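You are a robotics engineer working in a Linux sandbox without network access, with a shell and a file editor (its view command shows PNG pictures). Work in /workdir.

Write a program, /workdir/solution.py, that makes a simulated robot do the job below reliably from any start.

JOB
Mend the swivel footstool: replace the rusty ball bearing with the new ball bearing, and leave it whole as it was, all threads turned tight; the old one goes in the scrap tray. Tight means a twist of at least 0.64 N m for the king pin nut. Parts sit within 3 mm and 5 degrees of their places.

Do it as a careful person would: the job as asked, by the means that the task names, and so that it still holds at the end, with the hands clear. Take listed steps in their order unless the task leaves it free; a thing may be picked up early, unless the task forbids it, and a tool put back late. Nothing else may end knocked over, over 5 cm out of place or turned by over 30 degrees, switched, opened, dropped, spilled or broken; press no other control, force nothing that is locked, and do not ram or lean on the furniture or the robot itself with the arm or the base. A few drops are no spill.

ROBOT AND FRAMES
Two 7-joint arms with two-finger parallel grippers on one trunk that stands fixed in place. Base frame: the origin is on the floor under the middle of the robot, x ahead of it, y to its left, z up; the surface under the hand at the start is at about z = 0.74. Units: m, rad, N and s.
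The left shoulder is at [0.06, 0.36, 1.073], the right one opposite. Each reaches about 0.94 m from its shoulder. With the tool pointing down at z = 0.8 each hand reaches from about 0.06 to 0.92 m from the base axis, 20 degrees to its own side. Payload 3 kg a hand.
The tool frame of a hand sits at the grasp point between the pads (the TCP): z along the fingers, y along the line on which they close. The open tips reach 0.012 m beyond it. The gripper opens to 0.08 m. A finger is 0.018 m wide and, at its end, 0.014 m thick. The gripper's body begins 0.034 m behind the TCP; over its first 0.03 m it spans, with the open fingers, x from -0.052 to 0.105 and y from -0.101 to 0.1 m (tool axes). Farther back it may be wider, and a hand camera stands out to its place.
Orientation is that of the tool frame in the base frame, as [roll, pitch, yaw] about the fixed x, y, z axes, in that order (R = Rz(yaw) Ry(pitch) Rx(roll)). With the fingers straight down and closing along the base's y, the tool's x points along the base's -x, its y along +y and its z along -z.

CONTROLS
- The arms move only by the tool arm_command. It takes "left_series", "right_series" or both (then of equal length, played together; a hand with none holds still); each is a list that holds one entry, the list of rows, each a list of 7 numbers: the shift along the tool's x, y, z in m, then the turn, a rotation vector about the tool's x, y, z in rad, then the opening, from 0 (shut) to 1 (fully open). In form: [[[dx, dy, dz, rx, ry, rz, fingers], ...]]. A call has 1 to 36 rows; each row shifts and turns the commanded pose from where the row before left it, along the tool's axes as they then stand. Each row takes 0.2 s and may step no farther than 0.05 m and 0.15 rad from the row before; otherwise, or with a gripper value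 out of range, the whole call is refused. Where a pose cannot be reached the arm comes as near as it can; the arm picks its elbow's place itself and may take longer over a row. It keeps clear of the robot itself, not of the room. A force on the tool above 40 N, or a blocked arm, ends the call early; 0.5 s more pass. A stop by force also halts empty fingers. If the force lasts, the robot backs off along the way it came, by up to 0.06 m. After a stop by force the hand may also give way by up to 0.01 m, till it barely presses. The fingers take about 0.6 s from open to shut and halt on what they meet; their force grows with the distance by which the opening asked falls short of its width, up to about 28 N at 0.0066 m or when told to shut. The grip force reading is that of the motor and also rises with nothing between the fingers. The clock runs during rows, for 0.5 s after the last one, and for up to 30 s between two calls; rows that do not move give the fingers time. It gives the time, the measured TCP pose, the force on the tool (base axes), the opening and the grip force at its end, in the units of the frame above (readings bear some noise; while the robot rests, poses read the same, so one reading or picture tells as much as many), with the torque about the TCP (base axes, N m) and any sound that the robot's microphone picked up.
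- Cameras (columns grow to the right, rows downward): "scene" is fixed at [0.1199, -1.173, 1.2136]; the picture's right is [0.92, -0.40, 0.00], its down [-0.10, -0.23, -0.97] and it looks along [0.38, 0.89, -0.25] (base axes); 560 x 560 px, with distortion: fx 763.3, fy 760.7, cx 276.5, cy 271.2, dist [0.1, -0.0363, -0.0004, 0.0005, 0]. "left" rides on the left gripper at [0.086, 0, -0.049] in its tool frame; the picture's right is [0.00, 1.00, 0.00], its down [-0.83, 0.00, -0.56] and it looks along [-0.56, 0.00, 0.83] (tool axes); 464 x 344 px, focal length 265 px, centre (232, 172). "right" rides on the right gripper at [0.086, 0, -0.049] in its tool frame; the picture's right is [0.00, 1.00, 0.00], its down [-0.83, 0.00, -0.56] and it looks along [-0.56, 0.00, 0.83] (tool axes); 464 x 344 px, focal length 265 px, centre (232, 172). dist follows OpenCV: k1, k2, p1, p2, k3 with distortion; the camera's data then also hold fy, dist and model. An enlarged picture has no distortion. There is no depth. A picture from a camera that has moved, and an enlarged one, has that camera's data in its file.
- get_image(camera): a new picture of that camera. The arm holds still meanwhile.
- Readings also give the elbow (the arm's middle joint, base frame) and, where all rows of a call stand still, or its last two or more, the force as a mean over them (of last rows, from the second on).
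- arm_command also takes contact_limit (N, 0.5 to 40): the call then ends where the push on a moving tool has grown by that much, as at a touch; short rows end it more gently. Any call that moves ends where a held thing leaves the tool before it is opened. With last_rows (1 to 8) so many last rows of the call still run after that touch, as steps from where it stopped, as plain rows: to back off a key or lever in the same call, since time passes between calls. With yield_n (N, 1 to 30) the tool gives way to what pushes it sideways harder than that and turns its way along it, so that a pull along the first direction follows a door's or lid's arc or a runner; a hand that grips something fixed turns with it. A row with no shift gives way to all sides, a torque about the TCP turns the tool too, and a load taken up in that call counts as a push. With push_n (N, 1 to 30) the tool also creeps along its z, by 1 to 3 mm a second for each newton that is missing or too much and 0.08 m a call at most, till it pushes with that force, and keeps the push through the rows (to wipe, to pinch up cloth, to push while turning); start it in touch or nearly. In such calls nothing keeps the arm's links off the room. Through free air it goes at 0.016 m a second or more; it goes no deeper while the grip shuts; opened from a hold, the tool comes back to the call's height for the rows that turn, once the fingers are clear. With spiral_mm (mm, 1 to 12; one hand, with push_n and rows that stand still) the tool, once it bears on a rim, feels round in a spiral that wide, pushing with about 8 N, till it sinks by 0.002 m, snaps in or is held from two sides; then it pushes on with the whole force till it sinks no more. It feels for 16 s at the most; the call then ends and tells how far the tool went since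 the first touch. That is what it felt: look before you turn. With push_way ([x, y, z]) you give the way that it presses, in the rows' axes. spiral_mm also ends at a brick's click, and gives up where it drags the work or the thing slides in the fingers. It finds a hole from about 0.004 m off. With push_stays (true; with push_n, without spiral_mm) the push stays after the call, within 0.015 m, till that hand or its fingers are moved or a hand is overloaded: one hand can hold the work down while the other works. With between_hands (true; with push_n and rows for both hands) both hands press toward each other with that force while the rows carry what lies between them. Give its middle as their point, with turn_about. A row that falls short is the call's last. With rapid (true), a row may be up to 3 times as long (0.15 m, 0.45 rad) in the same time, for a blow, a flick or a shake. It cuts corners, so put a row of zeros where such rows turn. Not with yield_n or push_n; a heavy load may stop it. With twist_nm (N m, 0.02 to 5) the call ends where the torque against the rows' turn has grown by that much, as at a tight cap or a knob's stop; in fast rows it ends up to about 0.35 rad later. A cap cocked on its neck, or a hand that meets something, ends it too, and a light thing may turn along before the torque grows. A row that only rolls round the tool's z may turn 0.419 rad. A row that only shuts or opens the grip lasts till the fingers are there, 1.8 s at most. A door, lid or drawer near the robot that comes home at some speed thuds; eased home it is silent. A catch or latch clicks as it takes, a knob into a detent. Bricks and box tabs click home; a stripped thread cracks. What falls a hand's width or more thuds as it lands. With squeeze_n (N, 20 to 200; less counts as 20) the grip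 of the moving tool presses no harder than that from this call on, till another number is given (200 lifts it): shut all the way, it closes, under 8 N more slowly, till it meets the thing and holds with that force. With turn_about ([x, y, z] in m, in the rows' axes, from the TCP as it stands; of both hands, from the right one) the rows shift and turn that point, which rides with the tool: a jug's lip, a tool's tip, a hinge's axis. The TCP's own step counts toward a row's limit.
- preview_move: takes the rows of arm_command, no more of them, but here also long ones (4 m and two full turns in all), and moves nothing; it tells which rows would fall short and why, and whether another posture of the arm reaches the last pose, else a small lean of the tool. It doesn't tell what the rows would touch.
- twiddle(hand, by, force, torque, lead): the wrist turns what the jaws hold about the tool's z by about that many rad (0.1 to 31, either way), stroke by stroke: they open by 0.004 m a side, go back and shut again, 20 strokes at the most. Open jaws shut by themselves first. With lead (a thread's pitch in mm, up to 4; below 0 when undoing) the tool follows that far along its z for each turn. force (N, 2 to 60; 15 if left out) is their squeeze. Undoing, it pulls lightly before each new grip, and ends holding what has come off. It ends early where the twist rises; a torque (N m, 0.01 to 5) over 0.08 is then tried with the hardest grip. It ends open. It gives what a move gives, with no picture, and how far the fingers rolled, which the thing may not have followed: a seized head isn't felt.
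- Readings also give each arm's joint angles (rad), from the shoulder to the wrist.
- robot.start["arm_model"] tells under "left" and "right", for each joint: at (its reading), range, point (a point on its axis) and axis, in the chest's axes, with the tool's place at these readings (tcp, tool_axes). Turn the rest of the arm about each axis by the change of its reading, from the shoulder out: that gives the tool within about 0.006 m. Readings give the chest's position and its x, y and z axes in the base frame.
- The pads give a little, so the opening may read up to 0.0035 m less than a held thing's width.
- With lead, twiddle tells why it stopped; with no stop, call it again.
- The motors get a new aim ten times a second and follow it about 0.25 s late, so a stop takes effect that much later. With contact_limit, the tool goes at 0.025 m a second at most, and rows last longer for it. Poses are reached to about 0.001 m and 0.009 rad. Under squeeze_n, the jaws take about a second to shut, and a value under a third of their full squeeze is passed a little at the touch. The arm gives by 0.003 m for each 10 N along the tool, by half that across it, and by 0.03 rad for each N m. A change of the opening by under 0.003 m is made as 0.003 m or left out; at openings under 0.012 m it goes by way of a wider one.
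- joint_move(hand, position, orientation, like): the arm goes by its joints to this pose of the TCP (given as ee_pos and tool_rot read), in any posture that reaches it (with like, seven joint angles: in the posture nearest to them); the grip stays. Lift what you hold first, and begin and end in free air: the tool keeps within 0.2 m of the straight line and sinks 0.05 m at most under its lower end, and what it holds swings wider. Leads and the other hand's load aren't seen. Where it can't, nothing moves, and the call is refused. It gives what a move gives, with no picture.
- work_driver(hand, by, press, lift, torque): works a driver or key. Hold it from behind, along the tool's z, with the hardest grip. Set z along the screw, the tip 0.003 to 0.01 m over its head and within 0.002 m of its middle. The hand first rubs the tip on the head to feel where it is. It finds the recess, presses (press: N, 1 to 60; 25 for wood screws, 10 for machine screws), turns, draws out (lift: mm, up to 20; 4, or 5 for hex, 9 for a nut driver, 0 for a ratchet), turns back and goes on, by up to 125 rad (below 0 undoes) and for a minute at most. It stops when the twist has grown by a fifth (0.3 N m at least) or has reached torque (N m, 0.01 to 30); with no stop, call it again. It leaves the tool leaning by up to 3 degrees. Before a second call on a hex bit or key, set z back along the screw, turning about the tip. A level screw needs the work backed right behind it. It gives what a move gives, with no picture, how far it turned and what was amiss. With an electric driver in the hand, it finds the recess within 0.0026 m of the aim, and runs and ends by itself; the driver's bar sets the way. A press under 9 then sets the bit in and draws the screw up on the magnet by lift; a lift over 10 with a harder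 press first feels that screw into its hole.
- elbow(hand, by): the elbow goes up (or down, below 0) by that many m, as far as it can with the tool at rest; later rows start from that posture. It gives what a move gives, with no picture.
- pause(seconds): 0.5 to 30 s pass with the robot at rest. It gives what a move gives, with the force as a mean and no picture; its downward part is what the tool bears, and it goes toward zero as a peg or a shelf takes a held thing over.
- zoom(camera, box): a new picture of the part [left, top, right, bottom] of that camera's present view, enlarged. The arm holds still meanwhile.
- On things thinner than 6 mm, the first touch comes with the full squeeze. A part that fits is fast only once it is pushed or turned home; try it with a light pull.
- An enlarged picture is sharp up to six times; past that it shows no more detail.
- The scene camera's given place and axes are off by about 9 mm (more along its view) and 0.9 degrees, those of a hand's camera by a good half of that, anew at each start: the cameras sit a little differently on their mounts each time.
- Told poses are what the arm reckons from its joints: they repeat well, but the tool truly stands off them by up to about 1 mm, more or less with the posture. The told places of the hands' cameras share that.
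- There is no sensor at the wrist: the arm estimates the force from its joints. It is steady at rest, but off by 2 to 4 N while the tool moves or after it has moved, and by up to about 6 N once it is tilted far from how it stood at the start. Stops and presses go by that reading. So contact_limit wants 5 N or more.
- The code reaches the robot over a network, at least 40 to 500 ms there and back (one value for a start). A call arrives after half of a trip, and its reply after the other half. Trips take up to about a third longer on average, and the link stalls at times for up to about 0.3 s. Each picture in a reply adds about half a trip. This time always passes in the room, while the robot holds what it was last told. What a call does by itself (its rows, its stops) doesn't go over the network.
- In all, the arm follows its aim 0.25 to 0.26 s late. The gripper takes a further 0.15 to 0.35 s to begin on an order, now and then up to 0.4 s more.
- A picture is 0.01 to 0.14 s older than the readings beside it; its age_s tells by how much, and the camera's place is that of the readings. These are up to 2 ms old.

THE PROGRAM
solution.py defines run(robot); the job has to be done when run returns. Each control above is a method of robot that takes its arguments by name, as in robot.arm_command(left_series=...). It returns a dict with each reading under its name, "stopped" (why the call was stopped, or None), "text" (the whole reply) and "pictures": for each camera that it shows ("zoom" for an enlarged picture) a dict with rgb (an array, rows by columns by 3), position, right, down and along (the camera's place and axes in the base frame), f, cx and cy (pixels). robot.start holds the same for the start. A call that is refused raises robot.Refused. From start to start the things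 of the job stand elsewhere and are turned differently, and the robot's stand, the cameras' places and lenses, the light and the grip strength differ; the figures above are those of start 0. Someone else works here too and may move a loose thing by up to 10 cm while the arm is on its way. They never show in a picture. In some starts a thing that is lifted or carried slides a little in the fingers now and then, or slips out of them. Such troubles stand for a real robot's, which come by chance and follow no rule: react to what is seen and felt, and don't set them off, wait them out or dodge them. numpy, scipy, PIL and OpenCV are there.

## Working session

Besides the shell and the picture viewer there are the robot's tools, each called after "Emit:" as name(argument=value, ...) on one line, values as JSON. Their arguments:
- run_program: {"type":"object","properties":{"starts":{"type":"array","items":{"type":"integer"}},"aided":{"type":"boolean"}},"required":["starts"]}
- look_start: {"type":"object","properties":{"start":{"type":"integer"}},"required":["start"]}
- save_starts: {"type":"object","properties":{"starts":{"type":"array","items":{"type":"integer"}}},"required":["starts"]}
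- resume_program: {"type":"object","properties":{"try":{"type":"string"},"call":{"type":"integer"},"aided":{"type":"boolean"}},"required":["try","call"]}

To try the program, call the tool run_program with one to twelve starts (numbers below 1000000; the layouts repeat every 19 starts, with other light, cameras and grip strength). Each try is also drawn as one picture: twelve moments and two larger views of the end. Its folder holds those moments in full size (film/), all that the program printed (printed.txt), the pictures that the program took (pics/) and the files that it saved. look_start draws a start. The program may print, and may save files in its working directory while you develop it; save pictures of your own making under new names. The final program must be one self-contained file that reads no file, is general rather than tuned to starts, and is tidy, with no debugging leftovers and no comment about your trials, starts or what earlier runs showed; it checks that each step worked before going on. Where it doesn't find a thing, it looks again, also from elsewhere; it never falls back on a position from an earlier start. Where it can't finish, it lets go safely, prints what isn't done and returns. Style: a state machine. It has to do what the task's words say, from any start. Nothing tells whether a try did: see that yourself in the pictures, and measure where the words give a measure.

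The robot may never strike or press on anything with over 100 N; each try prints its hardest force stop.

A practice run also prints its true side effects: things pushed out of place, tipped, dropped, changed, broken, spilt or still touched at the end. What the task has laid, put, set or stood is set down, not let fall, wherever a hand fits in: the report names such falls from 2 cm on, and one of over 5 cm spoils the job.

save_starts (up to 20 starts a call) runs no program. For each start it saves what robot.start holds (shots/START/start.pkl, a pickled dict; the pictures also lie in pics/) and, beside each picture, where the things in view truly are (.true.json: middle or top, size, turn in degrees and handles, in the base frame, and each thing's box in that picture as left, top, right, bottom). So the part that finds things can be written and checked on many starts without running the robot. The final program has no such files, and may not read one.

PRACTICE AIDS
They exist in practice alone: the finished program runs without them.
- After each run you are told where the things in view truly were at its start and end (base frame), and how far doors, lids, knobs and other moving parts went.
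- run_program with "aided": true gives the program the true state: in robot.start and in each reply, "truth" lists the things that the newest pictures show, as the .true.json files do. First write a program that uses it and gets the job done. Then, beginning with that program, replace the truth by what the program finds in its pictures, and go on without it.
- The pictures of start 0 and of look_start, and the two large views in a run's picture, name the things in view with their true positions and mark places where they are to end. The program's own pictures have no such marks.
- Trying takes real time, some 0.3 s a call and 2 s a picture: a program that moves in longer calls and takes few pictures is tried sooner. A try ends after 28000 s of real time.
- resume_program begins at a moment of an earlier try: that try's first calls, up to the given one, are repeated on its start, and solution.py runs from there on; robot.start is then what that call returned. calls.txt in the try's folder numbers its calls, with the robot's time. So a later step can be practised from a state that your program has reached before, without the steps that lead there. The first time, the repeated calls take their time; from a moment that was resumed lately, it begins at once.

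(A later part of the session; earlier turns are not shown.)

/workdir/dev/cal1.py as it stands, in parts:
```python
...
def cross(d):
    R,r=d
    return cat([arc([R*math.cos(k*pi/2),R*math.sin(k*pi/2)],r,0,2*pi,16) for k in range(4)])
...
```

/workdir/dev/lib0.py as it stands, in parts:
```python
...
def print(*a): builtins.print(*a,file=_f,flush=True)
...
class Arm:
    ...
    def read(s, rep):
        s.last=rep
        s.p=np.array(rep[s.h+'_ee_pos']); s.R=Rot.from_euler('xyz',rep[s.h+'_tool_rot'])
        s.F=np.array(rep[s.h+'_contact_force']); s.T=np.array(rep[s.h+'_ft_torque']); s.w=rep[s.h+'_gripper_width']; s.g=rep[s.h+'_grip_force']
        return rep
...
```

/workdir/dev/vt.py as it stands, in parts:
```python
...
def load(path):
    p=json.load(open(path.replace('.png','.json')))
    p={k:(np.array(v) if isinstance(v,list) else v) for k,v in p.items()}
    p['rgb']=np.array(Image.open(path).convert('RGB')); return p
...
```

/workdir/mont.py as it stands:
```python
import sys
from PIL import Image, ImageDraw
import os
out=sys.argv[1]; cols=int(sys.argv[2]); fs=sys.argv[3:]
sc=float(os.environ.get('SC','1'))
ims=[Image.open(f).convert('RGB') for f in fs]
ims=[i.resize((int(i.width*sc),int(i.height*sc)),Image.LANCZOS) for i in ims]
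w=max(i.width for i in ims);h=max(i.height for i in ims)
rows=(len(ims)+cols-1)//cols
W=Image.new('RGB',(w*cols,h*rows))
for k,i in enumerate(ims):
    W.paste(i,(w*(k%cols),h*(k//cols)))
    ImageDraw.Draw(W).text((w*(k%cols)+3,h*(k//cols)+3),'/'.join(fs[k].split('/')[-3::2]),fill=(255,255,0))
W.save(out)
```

View /tmp/a.png

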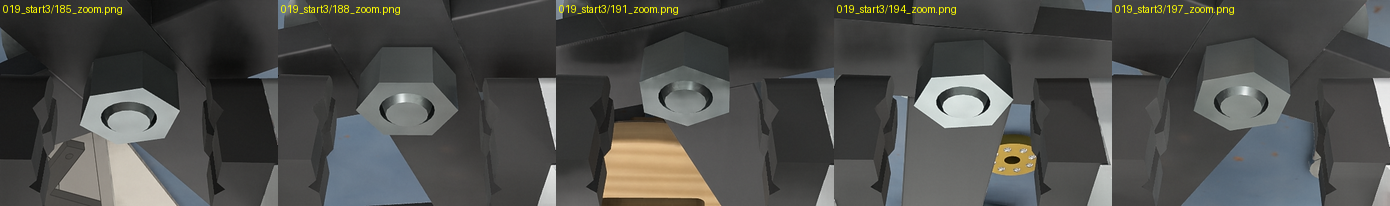

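```bash
cd /workdir; cat > /tmp/lay.py <<'EOF'
import pickle,json,glob,math,numpy as np
np.set_printoptions(precision=4,suppress=True,linewidth=200)
s=pickle.load(open('shots/0/start.pkl','rb'))
print([k for k in s]); m=s['arm_model']
for h in ('left','right'):
    for k,v in m[h].items():
        if isinstance(v,list) and isinstance(v[0],dict):
            for j in v: print(h,j)
        else: print(h,k,v)
    break
print({k:(v if k!='rgb' else v.shape) for k,v in s['pictures']['left'].items()})
for i in range(19):
    T={}
    for f in glob.glob(f'shots/{i}/pics/*.true.json'):
        d=json.load(open(f))
        for t in (d if isinstance(d,list) else d.get('things',[])): T[t['name']]=t
    def c(n): 
        t=T.get(n); return (np.array(t['centre'][:2]),t['yaw']) if t else (np.array([np.nan]*2),np.nan)
    o=''
    for n in ('round wooden seat','new ball bearing','spanner','scrap tray','leaflet'):
        p,y=c(n); o+=' | %.2f %5.2f %4.0f L%.2f R%.2f'%(p[0],p[1],y,np.linalg.norm(p-[.06,.36]),np.linalg.norm(p-[.06,-.36]))
    print('%2d'%i,o)
EOF
python3 /tmp/lay.py; grep -rh -i -m3 "preview\|fall short\|falls short" runs/00*/printed.txt runs/00*/log.txt 2>/dev/null | cut -c1-500 | head -8
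```

```text
['stopped', 'text', 'time', 'left_ee_pos', 'left_tool_rot', 'left_contact_force', 'left_ft_torque', 'left_gripper_width', 'left_grip_force', 'left_joint angles', 'left_elbow', 'right_ee_pos', 'right_tool_rot', 'right_contact_force', 'right_ft_torque', 'right_gripper_width', 'right_grip_force', 'right_joint angles', 'right_elbow', 'chest position', 'chest axes', 'pictures', 'arm_model']
left at [-0.02723, -0.19234, 0.00384, 2.29232, 0.00175, 1.04109, -0.02182]
left range [[-2.86234, 2.86234], [-1.72788, 1.72788], [-2.86234, 2.86234], [0.10472, 3.03687], [-2.86234, 2.86234], [-0.57596, 3.12414], [-3.64774, 2.07694]]
left point [[0.06, 0.36, 0.0], [0.06, 0.36, 0.0], [-0.0004, 0.3584, 0.3102], [0.0806, 0.3602, 0.3259], [0.4536, 0.3691, 0.2033], [0.4536, 0.3691, 0.2033], [0.5416, 0.3712, 0.0963]]
left axis [[0.0, 0.0, -1.0], [-0.0273, 0.9996, 0.0], [0.1911, 0.0052, -0.9816], [-0.0235, 0.9997, 0.0007], [-0.863, -0.0207, 0.5049], [-0.0243, 0.9997, -0.0007], [-0.0006, 0.0007, 1.0]]
left slides [False, False, False, False, False, False, False]
left tcp [0.5417, 0.3711, -0.0037]
left tool_axes [[-1.0, -0.0026, -0.0006], [-0.0026, 1.0, -0.0007], [0.0006, -0.0007, -1.0]]
{'position': array([0.4573, 0.3721, 1.1185]), 'right': array([-0.0019,  1.    ,  0.0002]), 'down': array([0.8262, 0.0014, 0.5634]), 'along': array([ 0.5634,  0.0013, -0.8262]), 'f': 264.6, 'cx': 232.0, 'cy': 172.0, 'age_s': 0.03, 'rgb': (344, 464, 3)}
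 0  | 0.58  0.16  -78 L0.56 R0.74 | 0.63 -0.11 -116 L0.74 R0.62 | 0.49 -0.21 -111 L0.72 R0.46 | 0.64 -0.25  -83 L0.84 R0.59 | 0.82 -0.26  -89 L0.98 R0.77
 1  | 0.57  0.25    5 L0.52 R0.79 | 0.74  0.01  -92 L0.77 R0.78 | 0.59 -0.03  -85 L0.66 R0.62 | 0.71 -0.13  -86 L0.82 R0.70 | nan   nan  nan Lnan Rnan
 2  | 0.79  0.17  -19 L0.75 R0.90 | 0.70 -0.13  -69 L0.80 R0.68 | 0.56 -0.20  -75 L0.75 R0.52 | 0.68 -0.24  -90 L0.86 R0.63 | 0.90 -0.27  -91 L1.05 R0.84
 3  | 0.61  0.28   -8 L0.55 R0.84 | 0.72  0.01 -103 L0.74 R0.76 | 0.59 -0.03 -109 L0.65 R0.62 | 0.71 -0.14  -92 L0.82 R0.69 | nan   nan  nan Lnan Rnan
 4  | 0.68  0.19  -85 L0.64 R0.83 | 0.76 -0.06  -79 L0.82 R0.76 | 0.61 -0.22  -56 L0.80 R0.57 | 0.79 -0.29 -103 L0.98 R0.74 | nan   nan  nan Lnan Rnan
 5  | 0.77  0.30  -82 L0.71 R0.97 | 0.77 -0.02 -123 L0.80 R0.78 | 0.62 -0.08  -79 L0.71 R0.62 | nan   nan  nan Lnan Rnan | nan   nan  nan Lnan Rnan
 6  | 0.58  0.33  -44 L0.52 R0.86 | 0.63  0.06  -81 L0.65 R0.71 | 0.51 -0.01  -79 L0.58 R0.57 | 0.64 -0.14  -97 L0.76 R0.62 | 0.84 -0.14  -95 L0.92 R0.81
 7  | 0.58  0.17  -20 L0.56 R0.75 | 0.69 -0.08 -119 L0.77 R0.69 | 0.58 -0.21  -86 L0.77 R0.54 | 0.69 -0.28  -99 L0.90 R0.64 | nan   nan  nan Lnan Rnan
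 8  | 0.59  0.23  -43 L0.54 R0.79 | 0.60 -0.10 -106 L0.71 R0.60 | 0.51 -0.10  -81 L0.64 R0.52 | nan   nan  nan Lnan Rnan | nan   nan  nan Lnan Rnan
 9  | 0.68  0.33  -91 L0.62 R0.93 | 0.79  0.14  -85 L0.77 R0.88 | 0.61 -0.03  -82 L0.68 R0.64 | 0.74 -0.06  -93 L0.80 R0.74 | nan   nan  nan Lnan Rnan
10  | 0.64  0.35 -121 L0.58 R0.92 | 0.70  0.08 -105 L0.70 R0.78 | 0.58  0.01 -117 L0.62 R0.64 | 0.76 -0.11 -104 L0.84 R0.74 | nan   nan  nan Lnan Rnan
11  | 0.68  0.24  -82 L0.64 R0.86 | 0.62 -0.06 -105 L0.71 R0.64 | 0.50 -0.08  -66 L0.62 R0.52 | 0.71 -0.27  -91 L0.91 R0.65 | nan   nan  nan Lnan Rnan
12  | 0.68  0.34  -93 L0.62 R0.94 | 0.76  0.02  -76 L0.77 R0.79 | 0.59  0.03 -106 L0.62 R0.66 | 0.74 -0.11 -110 L0.83 R0.72 | nan   nan  nan Lnan Rnan
13  | 0.58  0.26  -39 L0.53 R0.81 | 0.70 -0.01  -67 L0.74 R0.73 | nan   nan  nan Lnan Rnan | 0.66 -0.25  -98 L0.85 R0.61 | 0.87 -0.22  -92 L1.00 R0.83
14  | 0.68  0.15  -62 L0.66 R0.81 | 0.61 -0.14  -52 L0.75 R0.60 | 0.53 -0.18  -88 L0.72 R0.50 | 0.69 -0.27 -106 L0.89 R0.64 | 0.90 -0.27  -82 L1.05 R0.84
15  | 0.80  0.28   12 L0.74 R0.98 | 0.76  0.04 -112 L0.77 R0.81 | 0.63 -0.05  -94 L0.70 R0.65 | nan   nan  nan Lnan Rnan | nan   nan  nan Lnan Rnan
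16  | 0.63  0.32  -50 L0.58 R0.89 | 0.70  0.04  -82 L0.71 R0.76 | 0.55 -0.02  -60 L0.62 R0.60 | 0.71 -0.10  -91 L0.79 R0.70 | nan   nan  nan Lnan Rnan
17  | 0.72  0.37  -68 L0.66 R0.98 | 0.79  0.12 -115 L0.77 R0.87 | 0.60  0.02 -102 L0.64 R0.66 | nan   nan  nan Lnan Rnan | nan   nan  nan Lnan Rnan
18  | 0.80  0.24   -6 L0.75 R0.95 | 0.75 -0.06 -107 L0.81 R0.75 | 0.62 -0.19  -83 L0.78 R0.58 | nan   nan  nan Lnan Rnan | nan   nan  nan Lnan Rnan
{'stopped': None, 'text': 'left hand would fall short: row 2, 3 (row 2: the arm is stretched; short by 0.22 m and 0.0 rad; no clear posture reaches the last pose from here)', 'left hand would fall short': 'row 2, 3 (row 2: the arm is stretched; short by 0.22 m and 0.0 rad; no clear posture reaches the last pose from here)', 'truth': [{'name': 'footstool base', 'centre': [0.582, 0.161, 0.812], 'size': [0.28, 0.28, 0.145], 'yaw': -78.0, 'tilt': 0, 'foot_top_z': [0.74, 0.884]}, {'name': 'new ball b
```

```bash
cd /workdir; cat dev/cal1.py | head -60; ls runs/009_start0/pics/*.png | xargs -n1 basename | tr '\n' ' '; SC=0.7 python3 mont.py /tmp/a.png 5 $(ls runs/009_start0/pics/*.png | head -15 | tail -12) $(ls runs/011_start3/pics/*.png | tail -3)
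```

```text
import sys; sys.path.insert(0,'dev')
from fit0 import *
pi=math.pi
def seat(d):
    hl,yi,yo,r0,r1=d; l=[]
    for a,b in ((yi,yo),(-yo,-yi)):
        l+=[poly([[-hl+r0,a,0],[hl-r1,a,0]],14),poly([[hl-r1,b,0],[-hl+r0,b,0]],14),poly([[-hl,b-r0,0],[-hl,a+r0,0]],5),
            arc([hl-r1,a+r1],r1,-pi/2,0,5),arc([hl-r1,b-r1],r1,0,pi/2,5),arc([-hl+r0,b-r0],r0,pi/2,pi,3),arc([-hl+r0,a+r0],r0,pi,1.5*pi,3)]
    return cat(l)
def nut(d):
    af,rb=d; R=af/math.sqrt(3)
    return cat([poly([[R*math.cos(k*pi/3),R*math.sin(k*pi/3),0] for k in range(7)],8),arc([0,0],rb,0,2*pi,24)])
def cross(d):
    R,r=d
    return cat([arc([R*math.cos(k*pi/2),R*math.sin(k*pi/2)],r,0,2*pi,16) for k in range(4)])
for run,c,yaw in [('009_start0',(0.582,0.161),-78),('009_start3',(0.606,0.281),-8),('009_start18',(0.799,0.236),-6)]:
    fs=sorted(glob.glob(f'runs/{run}/pics/*.png'))[3:]; vs=[V(load(f)) for f in fs]
    y=math.radians(yaw)
    groups=[(seat,vs[:8],slice(7,11),slice(19,24),[-0.5,-0.5,0.75]),(nut,vs[11::2],slice(11,15),slice(24,26),None),(cross,vs[10::2],slice(15,19),slice(26,28),None)]
    x0=np.array([0]*7+[*c,0.909,y]+[*c,0.884,y]+[*c,0.875,y]+[0.04,0.016,0.044,0.007,0.013]+[0.017,0.005]+[0.075,0.004]); x=x0.copy()
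    sig=np.array([0.004]*3+[0.008]*3+[float(sys.argv[1])]+[0.01,0.01,0.0001,0.1]+[0.01,0.01,0.002,0.1]*2+[0.0002]*9)
    for it,r in enumerate([16,10,6,4,3,3,6,4,2,2,2]):
        if it==4: sig[19:]=0.003
        if it==6: x[11:13]=x[15:17]=x[7:9]
        obs=[]
        for fn,views,sp,sd,ch in groups[:1 if it<6 else 3]:
            P,T=fn(x[sd])
            for v in views:
                tg,n,ok=v.edges(place(P,x[sp]),place(P+1e-4*T,x[sp]),x[:7],r*(2 if v.f>500 else 1),None if ch is None else -np.array(ch)*float(sys.argv[2]))
                obs.append((fn,v,sp,sd,tg,n,ok))
        def res(x,split=False):
            M={fn:place(fn(x[sd])[0],x[sp]) for fn,_,sp,sd,_ in groups}
            o=[((v.proj(M[fn],x[:7])-tg)*n).sum(1)[ok]/(0.3*(3 if v.f>500 else 1)) for fn,v,sp,sd,tg,n,ok in obs]
            if split: return o
            o=np.concatenate(o); s=max(1,r/2); o=np.sign(o)*s*np.sqrt(np.log1p((o/s)**2))
            return np.r_[o*0.5,(x-x0)/sig]
        x=least_squares(res,x,x_scale=sig,max_nfev=12).x
    print(run,'mount',x[:3]*1000,x[3:7]*1000)
    for k in (7,11,15): print('  ',(x[k:k+3]-[*c,0])*1000,round(math.degrees(x[k+3]),2))
    print('  dims',x[19:]*1000); print('  med',np.array([np.median(np.abs(o))*0.3 for o in res(x,True)]))
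    np.save(f'/tmp/m_{run}.npy',x)
000_left.png 000_right.png 000_scene.png 003_left.png 007_left.png 011_left.png 014_left.png 018_left.png 022_left.png 025_left.png 029_left.png 030_zoom.png 037_left.png 048_left.png 049_zoom.png 053_left.png 054_zoom.png 058_left.png 059_zoom.png 063_left.png 064_zoom.png 068_left.png 069_zoom.png 
```

View /tmp/a.png

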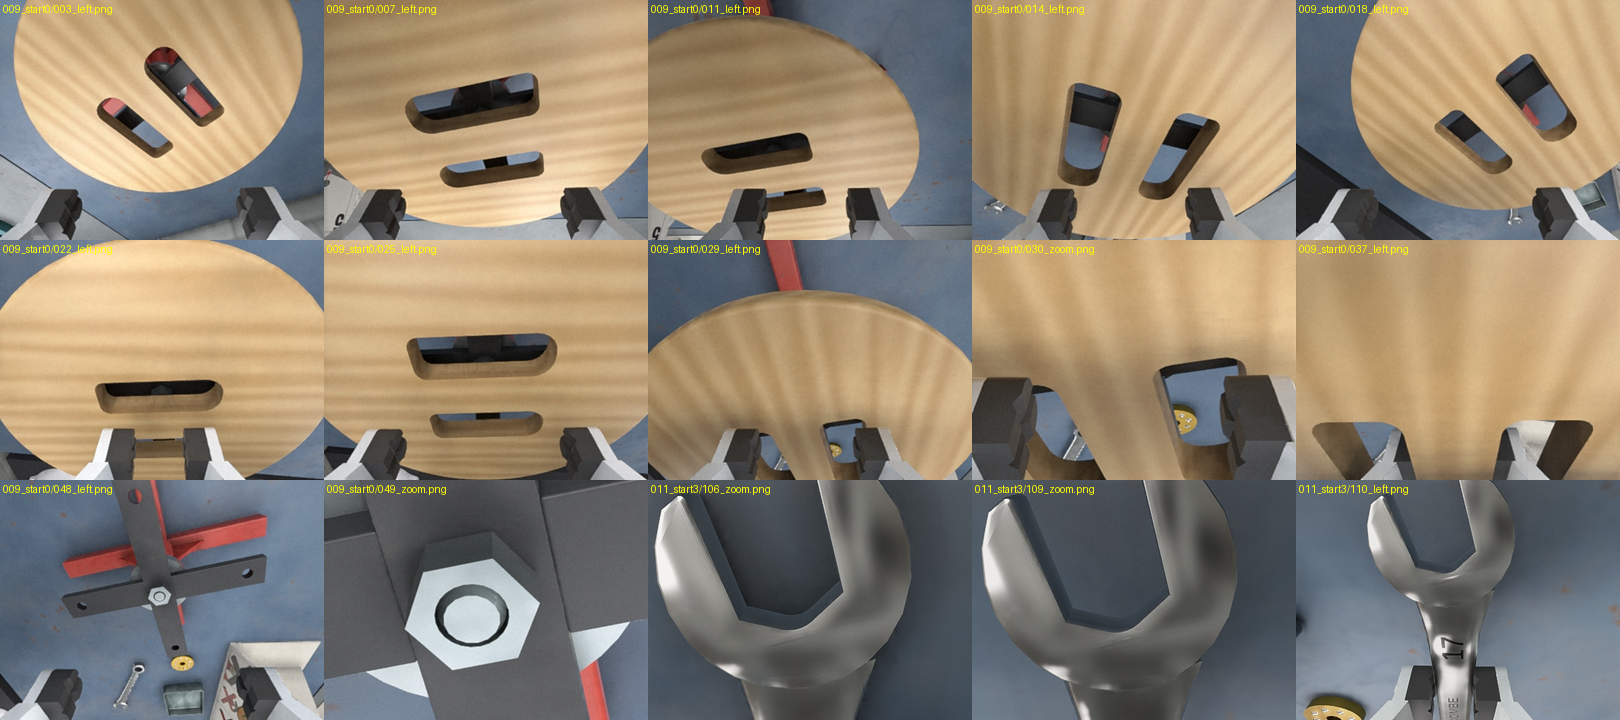

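```bash
mkdir -p /workdir/src && cd /workdir/src && cat > p0_head.py <<'EOF'
"""Mend the swivel footstool: swap its rusty ball bearing for the new one.

The left hand does the work on the stool. The right hand steadies the stool
against the spanner and carries what lies out of the left hand's reach. Things
are found by matching their outlines in the pictures of the hand cameras.

Poses are 4x4 matrices. A thing's frame lies in the middle of its top face. A
hand's frame lies at its TCP, z toward the wrist and x away from its camera.
"""
import math
from collections import namedtuple
from math import pi, radians

import cv2
import numpy as np
from scipy.ndimage import gaussian_filter1d
from scipy.spatial.transform import Rotation


# ---------------------------------------------------------------- poses

def pose(x=0.0, y=0.0, z=0.0, yaw=0.0, pitch=0.0):
    matrix = np.eye(4)
    matrix[:3, :3] = Rotation.from_euler("ZY", [yaw, pitch]).as_matrix()
    matrix[:3, 3] = x, y, z
    return matrix


def from_twist(twist):
    """The pose of a shift followed by a rotation vector."""
    matrix = np.eye(4)
    matrix[:3, :3] = Rotation.from_rotvec(twist[3:]).as_matrix()
    matrix[:3, 3] = twist[:3]
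    return matrix


def to_twist(matrix):
    return np.r_[matrix[:3, 3], Rotation.from_matrix(matrix[:3, :3]).as_rotvec()]


def inverse(matrix):
    return np.linalg.inv(matrix)


def transform(matrix, points):
    return np.asarray(points, float) @ matrix[:3, :3].T + matrix[:3, 3]


def raised(matrix, height):
    return pose(z=height) @ matrix


def yaw_of(matrix):
    return math.atan2(matrix[1, 0] - matrix[0, 1], matrix[0, 0] + matrix[1, 1])


def tilt_of(matrix):
    return math.acos(np.clip(matrix[2, 2], -1.0, 1.0))


def level(matrix):
    return pose(*matrix[:3, 3], yaw_of(matrix))


def wrap(angle, period=2 * pi):
    return (angle + period / 2) % period - period / 2


def distance(a, b):
    """The horizontal distance between two poses."""
    return float(np.linalg.norm(a[:2, 3] - b[:2, 3]))


def bearing_to(origin, point):
    return math.atan2(point[1] - origin[1], point[0] - origin[0])


EOF
cat > p2_vision.py <<'EOF'
# ---------------------------------------------------------------- vision

def camera_pose(picture):
    axes = np.stack([picture["right"], picture["down"], picture["along"]], 1)
    left, _, right = np.linalg.svd(axes)
    matrix = np.eye(4)
    matrix[:3, :3] = left @ right
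    matrix[:3, 3] = picture["position"]
    return matrix


class Camera:
    """A hand camera: its told place on the hand and the correction found for it."""

    MOUNT_SPREAD = np.array([0.004] * 3 + [0.008] * 3)

    def __init__(self, picture, hand):
        self.on_hand = inverse(hand) @ camera_pose(picture)
        self.mount = np.zeros(6)
        self.focal = picture["f"]
        self.centre = np.array([picture["cx"], picture["cy"]])
        self.size = np.array(picture["rgb"].shape[1::-1])

    def zoom_box(self, hand, points):
        """The part of the view that shows these points, or None for all of it."""
        local = transform(inverse(hand @ self.on_hand @ from_twist(self.mount)), points)
        pixels = self.centre + self.focal * local[:, :2] / np.maximum(local[:, 2:], 0.01)
        low, high = np.clip([pixels.min(0), pixels.max(0)], 0, self.size)
        share = max(((high - low) / self.size).max(), 1 / 6)
        if share > 0.85:
            return None
        extent = np.ceil(self.size * share)
        corner = np.clip(np.round((low + high - extent) / 2), 0, self.size - extent)
        return [int(value) for value in (*corner, *(corner + extent))]


class View:
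    """One picture of a hand camera."""

    def __init__(self, picture, camera, opening):
        self.image = np.asarray(picture["rgb"], np.float32)
        self.camera = camera
        self.told = camera_pose(picture)
        self.hand = self.told @ inverse(camera.on_hand)
        self.focal = picture["f"]
        self.centre = np.array([picture["cx"], picture["cy"]])
        self.open_sight = np.ones(self.image.shape[:2], np.uint8)
        self.open_sight[[0, -1]] = self.open_sight[:, [0, -1]] = 0
        for side in (-1, 1):
            for section in FINGER_SECTIONS:
                corners = [(x, side * (opening / 2 + y), z) for y, z in section for x in (-0.011, 0.011)]
                pixels = self.project(transform(self.hand, corners))
                cv2.fillConvexPoly(self.open_sight, cv2.convexHull(pixels.astype(np.int32)), 0)

    def pose(self, mount=None):
        return self.told @ from_twist(self.camera.mount if mount is None else mount)

    def project(self, points, mount=None):
        local = transform(inverse(self.pose(mount)), points)
        return self.centre + self.focal * local[..., :2] / np.maximum(local[..., 2:], 1e-3)

    def pixel_size(self, point):
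        return np.linalg.norm(point - self.pose()[:3, 3], axis=-1) / self.focal

    def in_sight(self, pixels):
        height, width = self.open_sight.shape
        column = np.clip(pixels[..., 0], 0, width - 1).astype(int)
        row = np.clip(pixels[..., 1], 0, height - 1).astype(int)
        return self.open_sight[row, column] > 0

    def sample(self, pixels, image=None):
        """The colours at an array of pixels of any shape."""
        flat = np.clip(pixels.reshape(len(pixels), -1, 2) - 0.5, -5, 5000).astype(np.float32)
        colours = cv2.remap(self.image if image is None else image, flat[..., 0], flat[..., 1],
                            cv2.INTER_LINEAR, borderMode=cv2.BORDER_REPLICATE)
        return colours.reshape(*pixels.shape[:-1], 3)

    def smoothed(self, point, cell):
        return cv2.GaussianBlur(self.image, (0, 0), max(0.5, 0.45 * cell / self.pixel_size(point)))

    def facing(self, outline, place):
        """The points and tangents of an outline that are not hidden by its own walls."""
        eye = transform(inverse(place), self.pose()[:3, 3])
        rays = eye - outline.points
        shown = (rays * outline.walls).sum(1) >= 0.1 * np.linalg.norm(rays, axis=1) * outline.walls.any(1)
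        return outline.points[shown], outline.tangents[shown]


def edge_field(image):
    """Edge direction (as a doubled angle) weighted by a strength that saturates at 1."""
    image = cv2.GaussianBlur(image, (0, 0), 0.7)
    gx = cv2.Sobel(image, cv2.CV_32F, 1, 0, scale=1 / 8)
    gy = cv2.Sobel(image, cv2.CV_32F, 0, 1, scale=1 / 8)
    xx, yy, xy = (cv2.transform(product, np.full((1, 3), 1 / 3)) for product in (gx * gx, gy * gy, gx * gy))
    strength = np.sqrt(xx + yy) + 1e-3
    return np.dstack([xx - yy, 2 * xy]) / (strength * (strength + 4.0))[..., None]


def match(view, outline, guesses, reach, cell):
    """Slides the outline round each guess, in its own plane; gives (score, pose), best first."""
    image = view.smoothed(guesses[0][:3, 3], cell)
    steps = int(reach / cell)
    found = []
    for guess in guesses:
        points, tangents = view.facing(outline, guess)
        eye = transform(inverse(guess), view.pose()[:3, 3])
        flat = eye[:2] + (points[:, :2] - eye[:2]) * eye[2] / (eye[2] - points[:, 2:])
        cells = np.round(flat / cell).astype(int)
        low, high = cells.min(0) - 2, cells.max(0) + 3
        template = np.zeros((*(high - low)[::-1], 2), np.float32)
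        doubled = 2 * np.arctan2(tangents[:, 1], tangents[:, 0])
        np.add.at(template, tuple((cells - low).T[::-1]), -np.stack([np.cos(doubled), np.sin(doubled)], 1))
        x, y = np.meshgrid(*(np.arange(a - steps, b + steps) * cell for a, b in zip(low, high)))
        pixels = view.project(transform(guess, np.dstack([x, y, 0 * x])))
        field = edge_field(view.sample(pixels, image)) * view.in_sight(pixels)[..., None]
        scores = cv2.matchTemplate(field, template, cv2.TM_CCORR) / len(points)
        for _ in range(1 if steps < 30 else 3):
            _, score, _, (column, row) = cv2.minMaxLoc(scores)
            found.append((score, guess @ pose((column - steps) * cell, (row - steps) * cell)))
            cv2.circle(scores, (column, row), 8, -1.0, -1)
    return sorted(found, key=lambda item: -item[0])


Edges = namedtuple("Edges", "view points pixels normals noise quality")


def find_edges(view, outline, place, reach):
    """The edge nearest to each point of the outline, sought across it as far as reach."""
    points, tangents = view.facing(outline, place)
    pixels = view.project(transform(place, points))
    seen = view.in_sight(pixels)
    points, tangents, pixels = points[seen], tangents[seen], pixels[seen]
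    if len(points) < 8:
        return Edges(view, points, pixels, pixels, np.ones(len(points)), 0.0)
    along = view.project(transform(place, points + 1e-4 * tangents)) - pixels
    along /= np.linalg.norm(along, axis=1, keepdims=True)
    normals = along[:, ::-1] * [1, -1]
    size = view.pixel_size(transform(place, points))
    reach = max(2.0, reach / np.median(size))
    offsets = np.arange(-reach - 3, reach + 3.01, 0.5)
    strip = view.sample(pixels[:, None, None] + offsets[:, None, None] * normals[:, None, None]
                        + np.array([-2.0, 0.0, 2.0])[:, None] * along[:, None, None])
    slope = np.linalg.norm(gaussian_filter1d(strip.mean(2), 1.6, axis=1, order=1), axis=2) * 2 / math.sqrt(3)
    peaks = (slope >= np.roll(slope, 1, 1)) & (slope >= np.roll(slope, -1, 1)) & (np.abs(offsets) <= reach)
    worth = peaks * slope / (slope + 10.0) * np.exp(-0.5 * (offsets / (0.7 * reach)) ** 2)
    index, best = np.arange(len(points)), np.clip(worth.argmax(1), 1, len(offsets) - 2)
    before, peak, after = (slope[index, best + step] for step in (-1, 0, 1))
    shift = offsets[best] + 0.25 * (before - after) / np.minimum(before - 2 * peak + after, -1e-6)
    sideways = np.linalg.norm(strip[index, best, 2] - strip[index, best, 0], axis=1) / 4 / math.sqrt(3)
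    good = peaks[index, best] & (peak > 1.5) & (sideways < 0.5 * peak)
    close = np.abs(shift) < np.maximum(0.8, outline.slack / size)
    quality = (good * close * np.minimum(peak / 4, 1)).sum() / max(len(points), 0.5 * len(seen))
    return Edges(view, points[good], (pixels + shift[:, None] * normals)[good], normals[good],
                 np.hypot(0.3, 0.3 * outline.slack / size[good]), quality)


def solve(edge_sets, place, expected, spread, softness=1.0, camera=None):
    """The pose that lays the outline on its edges; with a camera, also that camera's mount."""
    state = to_twist(inverse(expected) @ place)
    spread = np.asarray(spread, float)
    if camera:
        state, spread = np.r_[state, camera.mount], np.r_[spread, camera.MOUNT_SPREAD]

    def misfit(values):
        trial, mount = expected @ from_twist(values[:6]), values[6:] if camera else None
        return np.concatenate([
            ((e.view.project(transform(trial, e.points), mount) - e.pixels) * e.normals).sum(1) / e.noise
            for e in edge_sets])

    for _ in range(4):
        errors = misfit(state)
        slopes = np.stack([(misfit(state + step) - errors) / 1e-6 for step in np.eye(len(state)) * 1e-6], 1)
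        weighted = slopes.T * 0.25 / (1 + (errors / (1.5 * softness)) ** 2)
        state = state - np.linalg.solve(weighted @ slopes + np.diag(spread ** -2.0),
                                        weighted @ errors + state * spread ** -2.0)
    if camera:
        camera.mount = state[6:]
    return expected @ from_twist(state[:6])


Sighting = namedtuple("Sighting", "place quality edges")


def refine(view, outline, place, cell, spread):
    """Fits the outline closely, from a pose that is right to about a cell."""
    expected = place
    for reach, softness in ((2.5, 4.0), (1.5, 2.0), (1.0, 1.0), (0.6, 1.0)):
        place = solve([find_edges(view, outline, place, reach * cell)], place, expected, spread, softness)
    edges = find_edges(view, outline, place, 0.6 * cell)
    return Sighting(place, edges.quality, edges)


def locate(view, outline, guesses, reach, cell, spread, tries=4):
    """The best close fit of the outline round the guesses."""
    fits = [refine(view, outline, place, cell, spread)
            for _, place in match(view, outline, guesses, reach, cell)[:tries]]
    return max(fits, key=lambda fit: fit.quality)


EOF
cat > p1_shapes.py <<'EOF'
# ---------------------------------------------------------------- shapes

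Outline = namedtuple("Outline", "points tangents walls slack")
FINGER_SECTIONS = ([(-0.001, -0.013), (0.015, -0.013), (0.017, 0.012), (-0.001, 0.012)],
                   [(-0.001, 0.012), (0.017, 0.008), (0.045, 0.035), (0.0, 0.035)])


def line(start, end, count, z=0.0):
    start, end = np.array([*start, z]), np.array([*end, z])
    points = start + np.linspace(0.08, 0.92, count)[:, None] * (end - start)
    return points, np.tile((end - start) / np.linalg.norm(end - start), (count, 1)), np.zeros((count, 3))


def arc(radius, count, centre=(0, 0), degrees=(0, 360), z=0.0):
    angles = np.radians(np.interp(np.arange(count) + 0.5, [0, count], degrees))
    cos, sin, zero = np.cos(angles), np.sin(angles), np.zeros(count)
    points = np.stack([centre[0] + radius * cos, centre[1] + radius * sin, zero + z], 1)
    return points, np.stack([-sin, cos, zero], 1), np.zeros((count, 3))


def lower_edge(curve, depth):
    """The foot of the wall under a curve that runs anticlockwise round a thing."""
    points, tangents, _ = curve
    return points - [0, 0, depth], tangents, np.cross(tangents, [0, 0, 1])


def moved(curves, matrix):
    turn = matrix[:3, :3].T
    return [(transform(matrix, points), tangents @ turn, walls @ turn) for points, tangents, walls in curves]


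def repeated(curves, times):
    return [curve for k in range(times) for curve in moved(curves, pose(yaw=2 * pi * k / times))]


def outline(curves, slack=0.3):
    """Joins curves drawn in millimetres; slack is how far the true edges may stray from them."""
    points, tangents, walls = (np.vstack(column) for column in zip(*curves))
    return Outline(points / 1000, tangents, walls, slack / 1000)


def slot(y):
    return [line((-33, y - 14), (27.7, y - 14), 14), line((-33, y + 14), (27.7, y + 14), 14),
            line((-40, y - 7), (-40, y + 7), 5),
            arc(7, 3, (-33, y + 7), (90, 180)), arc(7, 3, (-33, y - 7), (180, 270)),
            arc(12.3, 5, (27.7, y + 1.7), (0, 90)), arc(12.3, 5, (27.7, y - 1.7), (270, 360))]


SLOTS = outline(slot(29) + slot(-29))
SEAT = outline(slot(29) + slot(-29) + [arc(115, 110, z=-4)], slack=2.0)
NUT_FLAT = line((8.5, -4.9), (8.5, 4.9), 8)
NUT = outline(repeated([NUT_FLAT, lower_edge(NUT_FLAT, 7.5)], 6) + [arc(5.3, 24)], slack=0.2)
JAW_TURN = radians(16)
JAW_CURVES = moved([line((-5, 8.9), (13.7, 8.9), 14), line((-5, -8.9), (13.7, -8.9), 14),
                    line((-9.3, 1.5), (-5, 8.9), 5), line((-9.3, -1.5), (-5, -8.9), 5),
                    arc(19.3, 14, (-1.85, 0), (50, 125)), arc(19.3, 14, (-1.85, 0), (205, 310))], pose(yaw=JAW_TURN))
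JAW = outline(JAW_CURVES, slack=0.4)
EOF
cd /workdir; cat > dev/T.py <<'EOF'
import sys,glob,json,time,pickle,os
import numpy as np
from PIL import Image
np.set_printoptions(precision=3,suppress=True,linewidth=200)
exec(''.join(open(f).read() for f in sorted(glob.glob('/workdir/src/p[0-9]*.py'))))
def loadpic(path):
    p=json.load(open(path.replace('.png','.json')))
    p={k:(np.array(v) if isinstance(v,list) else v) for k,v in p.items()}
    p['rgb']=np.array(Image.open(path).convert('RGB')); return p
def mkcam(start,hand='left',mount=None):
    s=pickle.load(open(f'/workdir/shots/{start}/start.pkl','rb'))
    H=np.eye(4); H[:3,:3]=Rotation.from_euler('xyz',s[hand+'_tool_rot']).as_matrix()@np.diag([-1,1,-1]); H[:3,3]=s[hand+'_ee_pos']
    c=Camera(s['pictures'][hand],H)
    if mount is not None: c.mount=np.array(mount)
    return c
def fmt(T): 
    return '(%.1f %.1f %.1f | %.1f° tilt %.1f)'%(*(T[:3,3]*1000),math.degrees(yaw_of(T)),math.degrees(tilt_of(T)))
def overlay(view,o,T,sc=1.5,text=''):
    im=view.image.copy(); im[view.open_sight==0]*=[1,0.7,0.7]
    im=cv2.resize(im.astype(np.uint8),None,fx=sc,fy=sc,interpolation=cv2.INTER_CUBIC)
    for oo,TT in (zip(o,T) if isinstance(o,list) else [(o,T)]):
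        for u in view.project(transform(TT,view.facing(oo,TT)[0])):
            if np.abs(u).max()<3000: cv2.circle(im,(int((u[0]*sc-.5)*16),int((u[1]*sc-.5)*16)),16,(0,255,0),-1,cv2.LINE_AA,4)
    cv2.putText(im,text,(3,14),0,0.45,(255,255,0),1,cv2.LINE_AA)
    return im
def rectify(view,T,x0,x1,y0,y1,res,grid=0.01):
    x,y=np.meshgrid(np.arange(x0,x1,res),np.arange(y1,y0,-res))
    im=view.sample(view.project(transform(T,np.dstack([x,y,0*x])))).astype(np.uint8)
    if grid:
        for gx in np.arange(math.ceil(x0/grid),x1/grid):
            for gy in np.arange(math.ceil(y0/grid),y1/grid):
                cv2.circle(im,(int(round((gx*grid-x0)/res)),int(round((y1-gy*grid)/res))),1,(255,0,255) if gx and gy else (0,255,0),-1)
    return im
def sheet(ims,cols,path='/tmp/a.png'):
    h=max(i.shape[0] for i in ims); w=max(i.shape[1] for i in ims); rows=-(-len(ims)//cols)
    S=np.zeros((rows*h,cols*w,3),np.uint8)
    for k,i in enumerate(ims): S[k//cols*h:k//cols*h+i.shape[0],k%cols*w:k%cols*w+i.shape[1]]=i
    Image.fromarray(S).save(path)
EOF
cat > dev/t1.py <<'EOF'
exec(open('/workdir/dev/T.py').read())
for st,c,yaw in [(0,(0.582,0.161),-78),(3,(0.606,0.281),-8),(18,(0.799,0.236),-6)]:
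    cam=mkcam(st); fs=sorted(glob.glob(f'runs/009_start{st}/pics/*.png'))[3:]
    S=pose(*c,0.909,radians(yaw)); E=[]
    t=time.time()
    for f in fs[:7]:
        v=View(loadpic(f),cam,0.08)
        s=locate(v,SLOTS,[S@pose(z=dz,yaw=radians(a)) for a in (-3,0,3) for dz in (-0.007,0,0.007)],0.02,0.0012,[.01,.01,.01,.02,.02,.1])
        print(f[-12:],fmt(s.place),round(s.quality,2)); E.append(s.edges)
    T=S
    for soft in (30,10,3,1): T=solve(E,T,S,[.05,.05,1e-4,.002,.002,.2],soft,cam)
    E=[find_edges(e.view,SLOTS,T,0.001) for e in E]; T=solve(E,T,S,[.05,.05,1e-4,.002,.002,.2],1,cam)
    print(time.time()-t,fmt(T),cam.mount*1000,np.load(f'/tmp/m_009_start{st}.npy')[:6]*1000,[round(find_edges(e.view,SLOTS,T,0.001).quality,2) for e in E])
    np.save(f'/tmp/mount{st}.npy',cam.mount)
    for f in fs[11::2]:
        v=View(loadpic(f),cam,0.08)
        s=locate(v,NUT,[pose(*T[:2,3],0.8835,radians(a)) for a in range(0,60,10)],0.004,0.0004,[.01,.01,.001,.002,.002,.2]); print('   nut',fmt(s.place),round(s.quality,2))
EOF
python3 dev/t1.py; ls runs/011_start3/pics/*.png | xargs -n1 basename | tr '\n' ' '
```

```text
003_left.png (584.7 159.5 913.5 | -77.5° tilt 0.8) 1.0
007_left.png (581.7 159.4 914.3 | -77.4° tilt 0.5) 0.96
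011_left.png (582.4 159.6 914.4 | -77.5° tilt 0.4) 0.83
014_left.png (580.9 161.8 914.3 | -77.4° tilt 0.3) 1.0
018_left.png (582.7 164.1 913.9 | -77.4° tilt 0.6) 1.0
022_left.png (584.3 162.9 914.0 | -77.2° tilt 0.3) 0.69
025_left.png (584.3 163.1 913.8 | -77.3° tilt 0.5) 1.0
1.1517996788024902 (583.4 161.3 909.0 | -78.1° tilt 0.1) [ 2.354 -1.183  5.115  3.216 -1.775 14.395] [ 2.024 -0.88   6.073  5.382  0.108 11.347] [np.float32(0.95), np.float32(0.96), np.float32(0.83), np.float32(1.0), np.float32(1.0), np.float32(0.69), np.float32(0.95)]
   nut (583.4 162.3 884.8 | 41.8° tilt 0.0) 1.0
   nut (582.1 161.5 884.6 | 41.9° tilt 0.0) 0.99
   nut (582.6 160.3 884.9 | 41.8° tilt 0.0) 1.0
   nut (582.7 162.3 884.4 | 41.9° tilt 0.0) 0.88
   nut (584.0 161.3 884.5 | -18.1° tilt 0.0) 0.91
003_left.png (604.1 277.1 914.9 | -7.9° tilt 0.8) 0.99
007_left.png (599.9 281.2 915.5 | -7.9° tilt 0.8) 1.0
010_left.png (600.0 280.8 915.2 | -7.9° tilt 0.8) 0.9
014_left.png (601.5 286.6 915.4 | -8.0° tilt 0.6) 1.0
018_left.png (607.5 287.7 915.7 | -7.9° tilt 0.7) 1.0
021_left.png (610.9 285.3 915.2 | -7.8° tilt 0.8) 0.72
025_left.png (610.8 285.0 915.3 | -7.9° tilt 0.8) 1.0
1.1095495223999023 (605.7 282.5 909.0 | -7.4° tilt 0.1) [  1.597   0.215   8.558  -6.562  -3.205 -12.747] [  1.567   0.319   9.01   -6.001  -2.939 -12.814] [np.float32(0.89), np.float32(1.0), np.float32(0.68), np.float32(1.0), np.float32(1.0), np.float32(0.72), np.float32(1.0)]
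   nut (605.8 283.5 884.7 | -7.4° tilt 0.0) 1.0
   nut (605.1 282.5 884.4 | -7.4° tilt 0.1) 0.98
   nut (605.3 281.7 884.9 | 52.6° tilt 0.1) 0.95
   nut (605.3 283.5 884.5 | 52.4° tilt 0.1) 0.88
   nut (606.5 282.6 884.4 | 52.6° tilt 0.0) 0.91
003_left.png (801.2 234.5 910.8 | -6.6° tilt 0.5) 0.95
007_left.png (799.0 230.9 911.6 | -6.6° tilt 0.2) 1.0
010_left.png (799.1 230.6 911.7 | -6.6° tilt 0.3) 0.86
014_left.png (795.1 231.2 911.4 | -6.7° tilt 0.3) 0.97
018_left.png (793.3 233.9 911.3 | -6.7° tilt 0.5) 1.0
021_left.png (794.9 237.7 912.0 | -6.6° tilt 0.1) 0.74
025_left.png (794.8 237.5 911.9 | -6.7° tilt 0.2) 1.0
1.0575392246246338 (797.2 234.4 909.0 | -6.3° tilt 0.2) [ 2.945 -2.929  1.25   0.476  2.727 -6.477] [ 3.001 -2.301  2.347  4.517  2.139 -6.504] [np.float32(1.0), np.float32(0.98), np.float32(0.85), np.float32(0.92), np.float32(0.99), np.float32(0.75), np.float32(0.98)]
   nut (797.3 235.3 885.2 | 53.7° tilt 0.0) 0.98
   nut (796.4 234.6 884.6 | 53.8° tilt 0.0) 0.95
   nut (796.6 233.7 884.9 | 53.7° tilt 0.0) 0.88
   nut (796.6 235.4 884.7 | 53.7° tilt 0.0) 0.86
   nut (798.0 234.6 884.9 | 53.7° tilt 0.0) 0.98
077_zoom.png 081_zoom.png 085_zoom.png 089_zoom.png 093_zoom.png 096_zoom.png 103_zoom.png 106_zoom.png 109_zoom.png 110_left.png 
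```

```bash
cd /workdir; cat > dev/t2.py <<'EOF'
exec(open('/workdir/dev/T.py').read())
cam=mkcam(3,mount=np.load('/tmp/m_009_start3.npy')[:6]); fs=sorted(glob.glob('runs/011_start3/pics/*.png')); ims=[];E=[]
G=pose(0.587,-0.025,0.7464,radians(-109))@pose(0.0915)
for f in fs:
    v=View(loadpic(f),cam,0.08 if f<fs[-3] else 0.018)
    g=G if f<fs[-2] else raised(G,v.hand[2,3]-0.7535)
    s=locate(v,JAW,[g@pose(yaw=radians(a)) for a in (-4,0,4)],0.01,0.0006,[.01,.01,.002,.01,.01,.2])
    print(f[-12:],fmt(s.place),round(s.quality,2),fmt(inverse(v.hand)@s.place))
    if f==fs[0]: T0=s.place
    if f in fs[:6]: ims.append(rectify(v,T0,-0.21,0.03,-0.025,0.025,0.00016))
sheet(ims,1)
EOF
python3 dev/t2.py
```

```text
077_zoom.png (557.8 -110.8 745.9 | -109.3° tilt 0.3) 1.0 (-28.5 0.6 -59.3 | -92.0° tilt 0.3)
081_zoom.png (557.8 -110.5 746.4 | -110.3° tilt 0.3) 0.97 (-0.2 0.2 -39.2 | -138.8° tilt 0.4)
085_zoom.png (557.9 -110.4 746.3 | -109.2° tilt 0.2) 1.0 (-51.3 -0.1 -49.6 | -179.9° tilt 0.3)
089_zoom.png (557.4 -110.5 746.4 | -110.1° tilt 0.1) 0.97 (-9.1 2.0 -49.0 | -24.3° tilt 0.1)
093_zoom.png (558.0 -110.3 747.6 | -109.0° tilt 0.3) 0.98 (-41.8 -89.3 -118.4 | -91.7° tilt 0.3)
096_zoom.png (552.1 -98.9 746.4 | -113.0° tilt 0.0) 0.0 (-42.9 -170.5 -59.9 | -95.6° tilt 0.2)
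103_zoom.png (557.8 -110.5 746.7 | -108.2° tilt 0.2) 1.0 (-67.2 -0.7 -7.0 | -178.9° tilt 0.5)
106_zoom.png (559.7 -110.8 746.4 | -108.4° tilt 0.4) 1.0 (-66.2 -2.4 -7.0 | -179.2° tilt 0.7)
109_zoom.png (559.7 -110.3 776.3 | -108.5° tilt 0.5) 1.0 (-66.1 -2.3 -7.1 | -179.2° tilt 0.8)
110_left.png (559.7 -110.4 776.4 | -108.5° tilt 0.5) 0.99 (-66.2 -2.4 -7.0 | -179.2° tilt 0.8)
```

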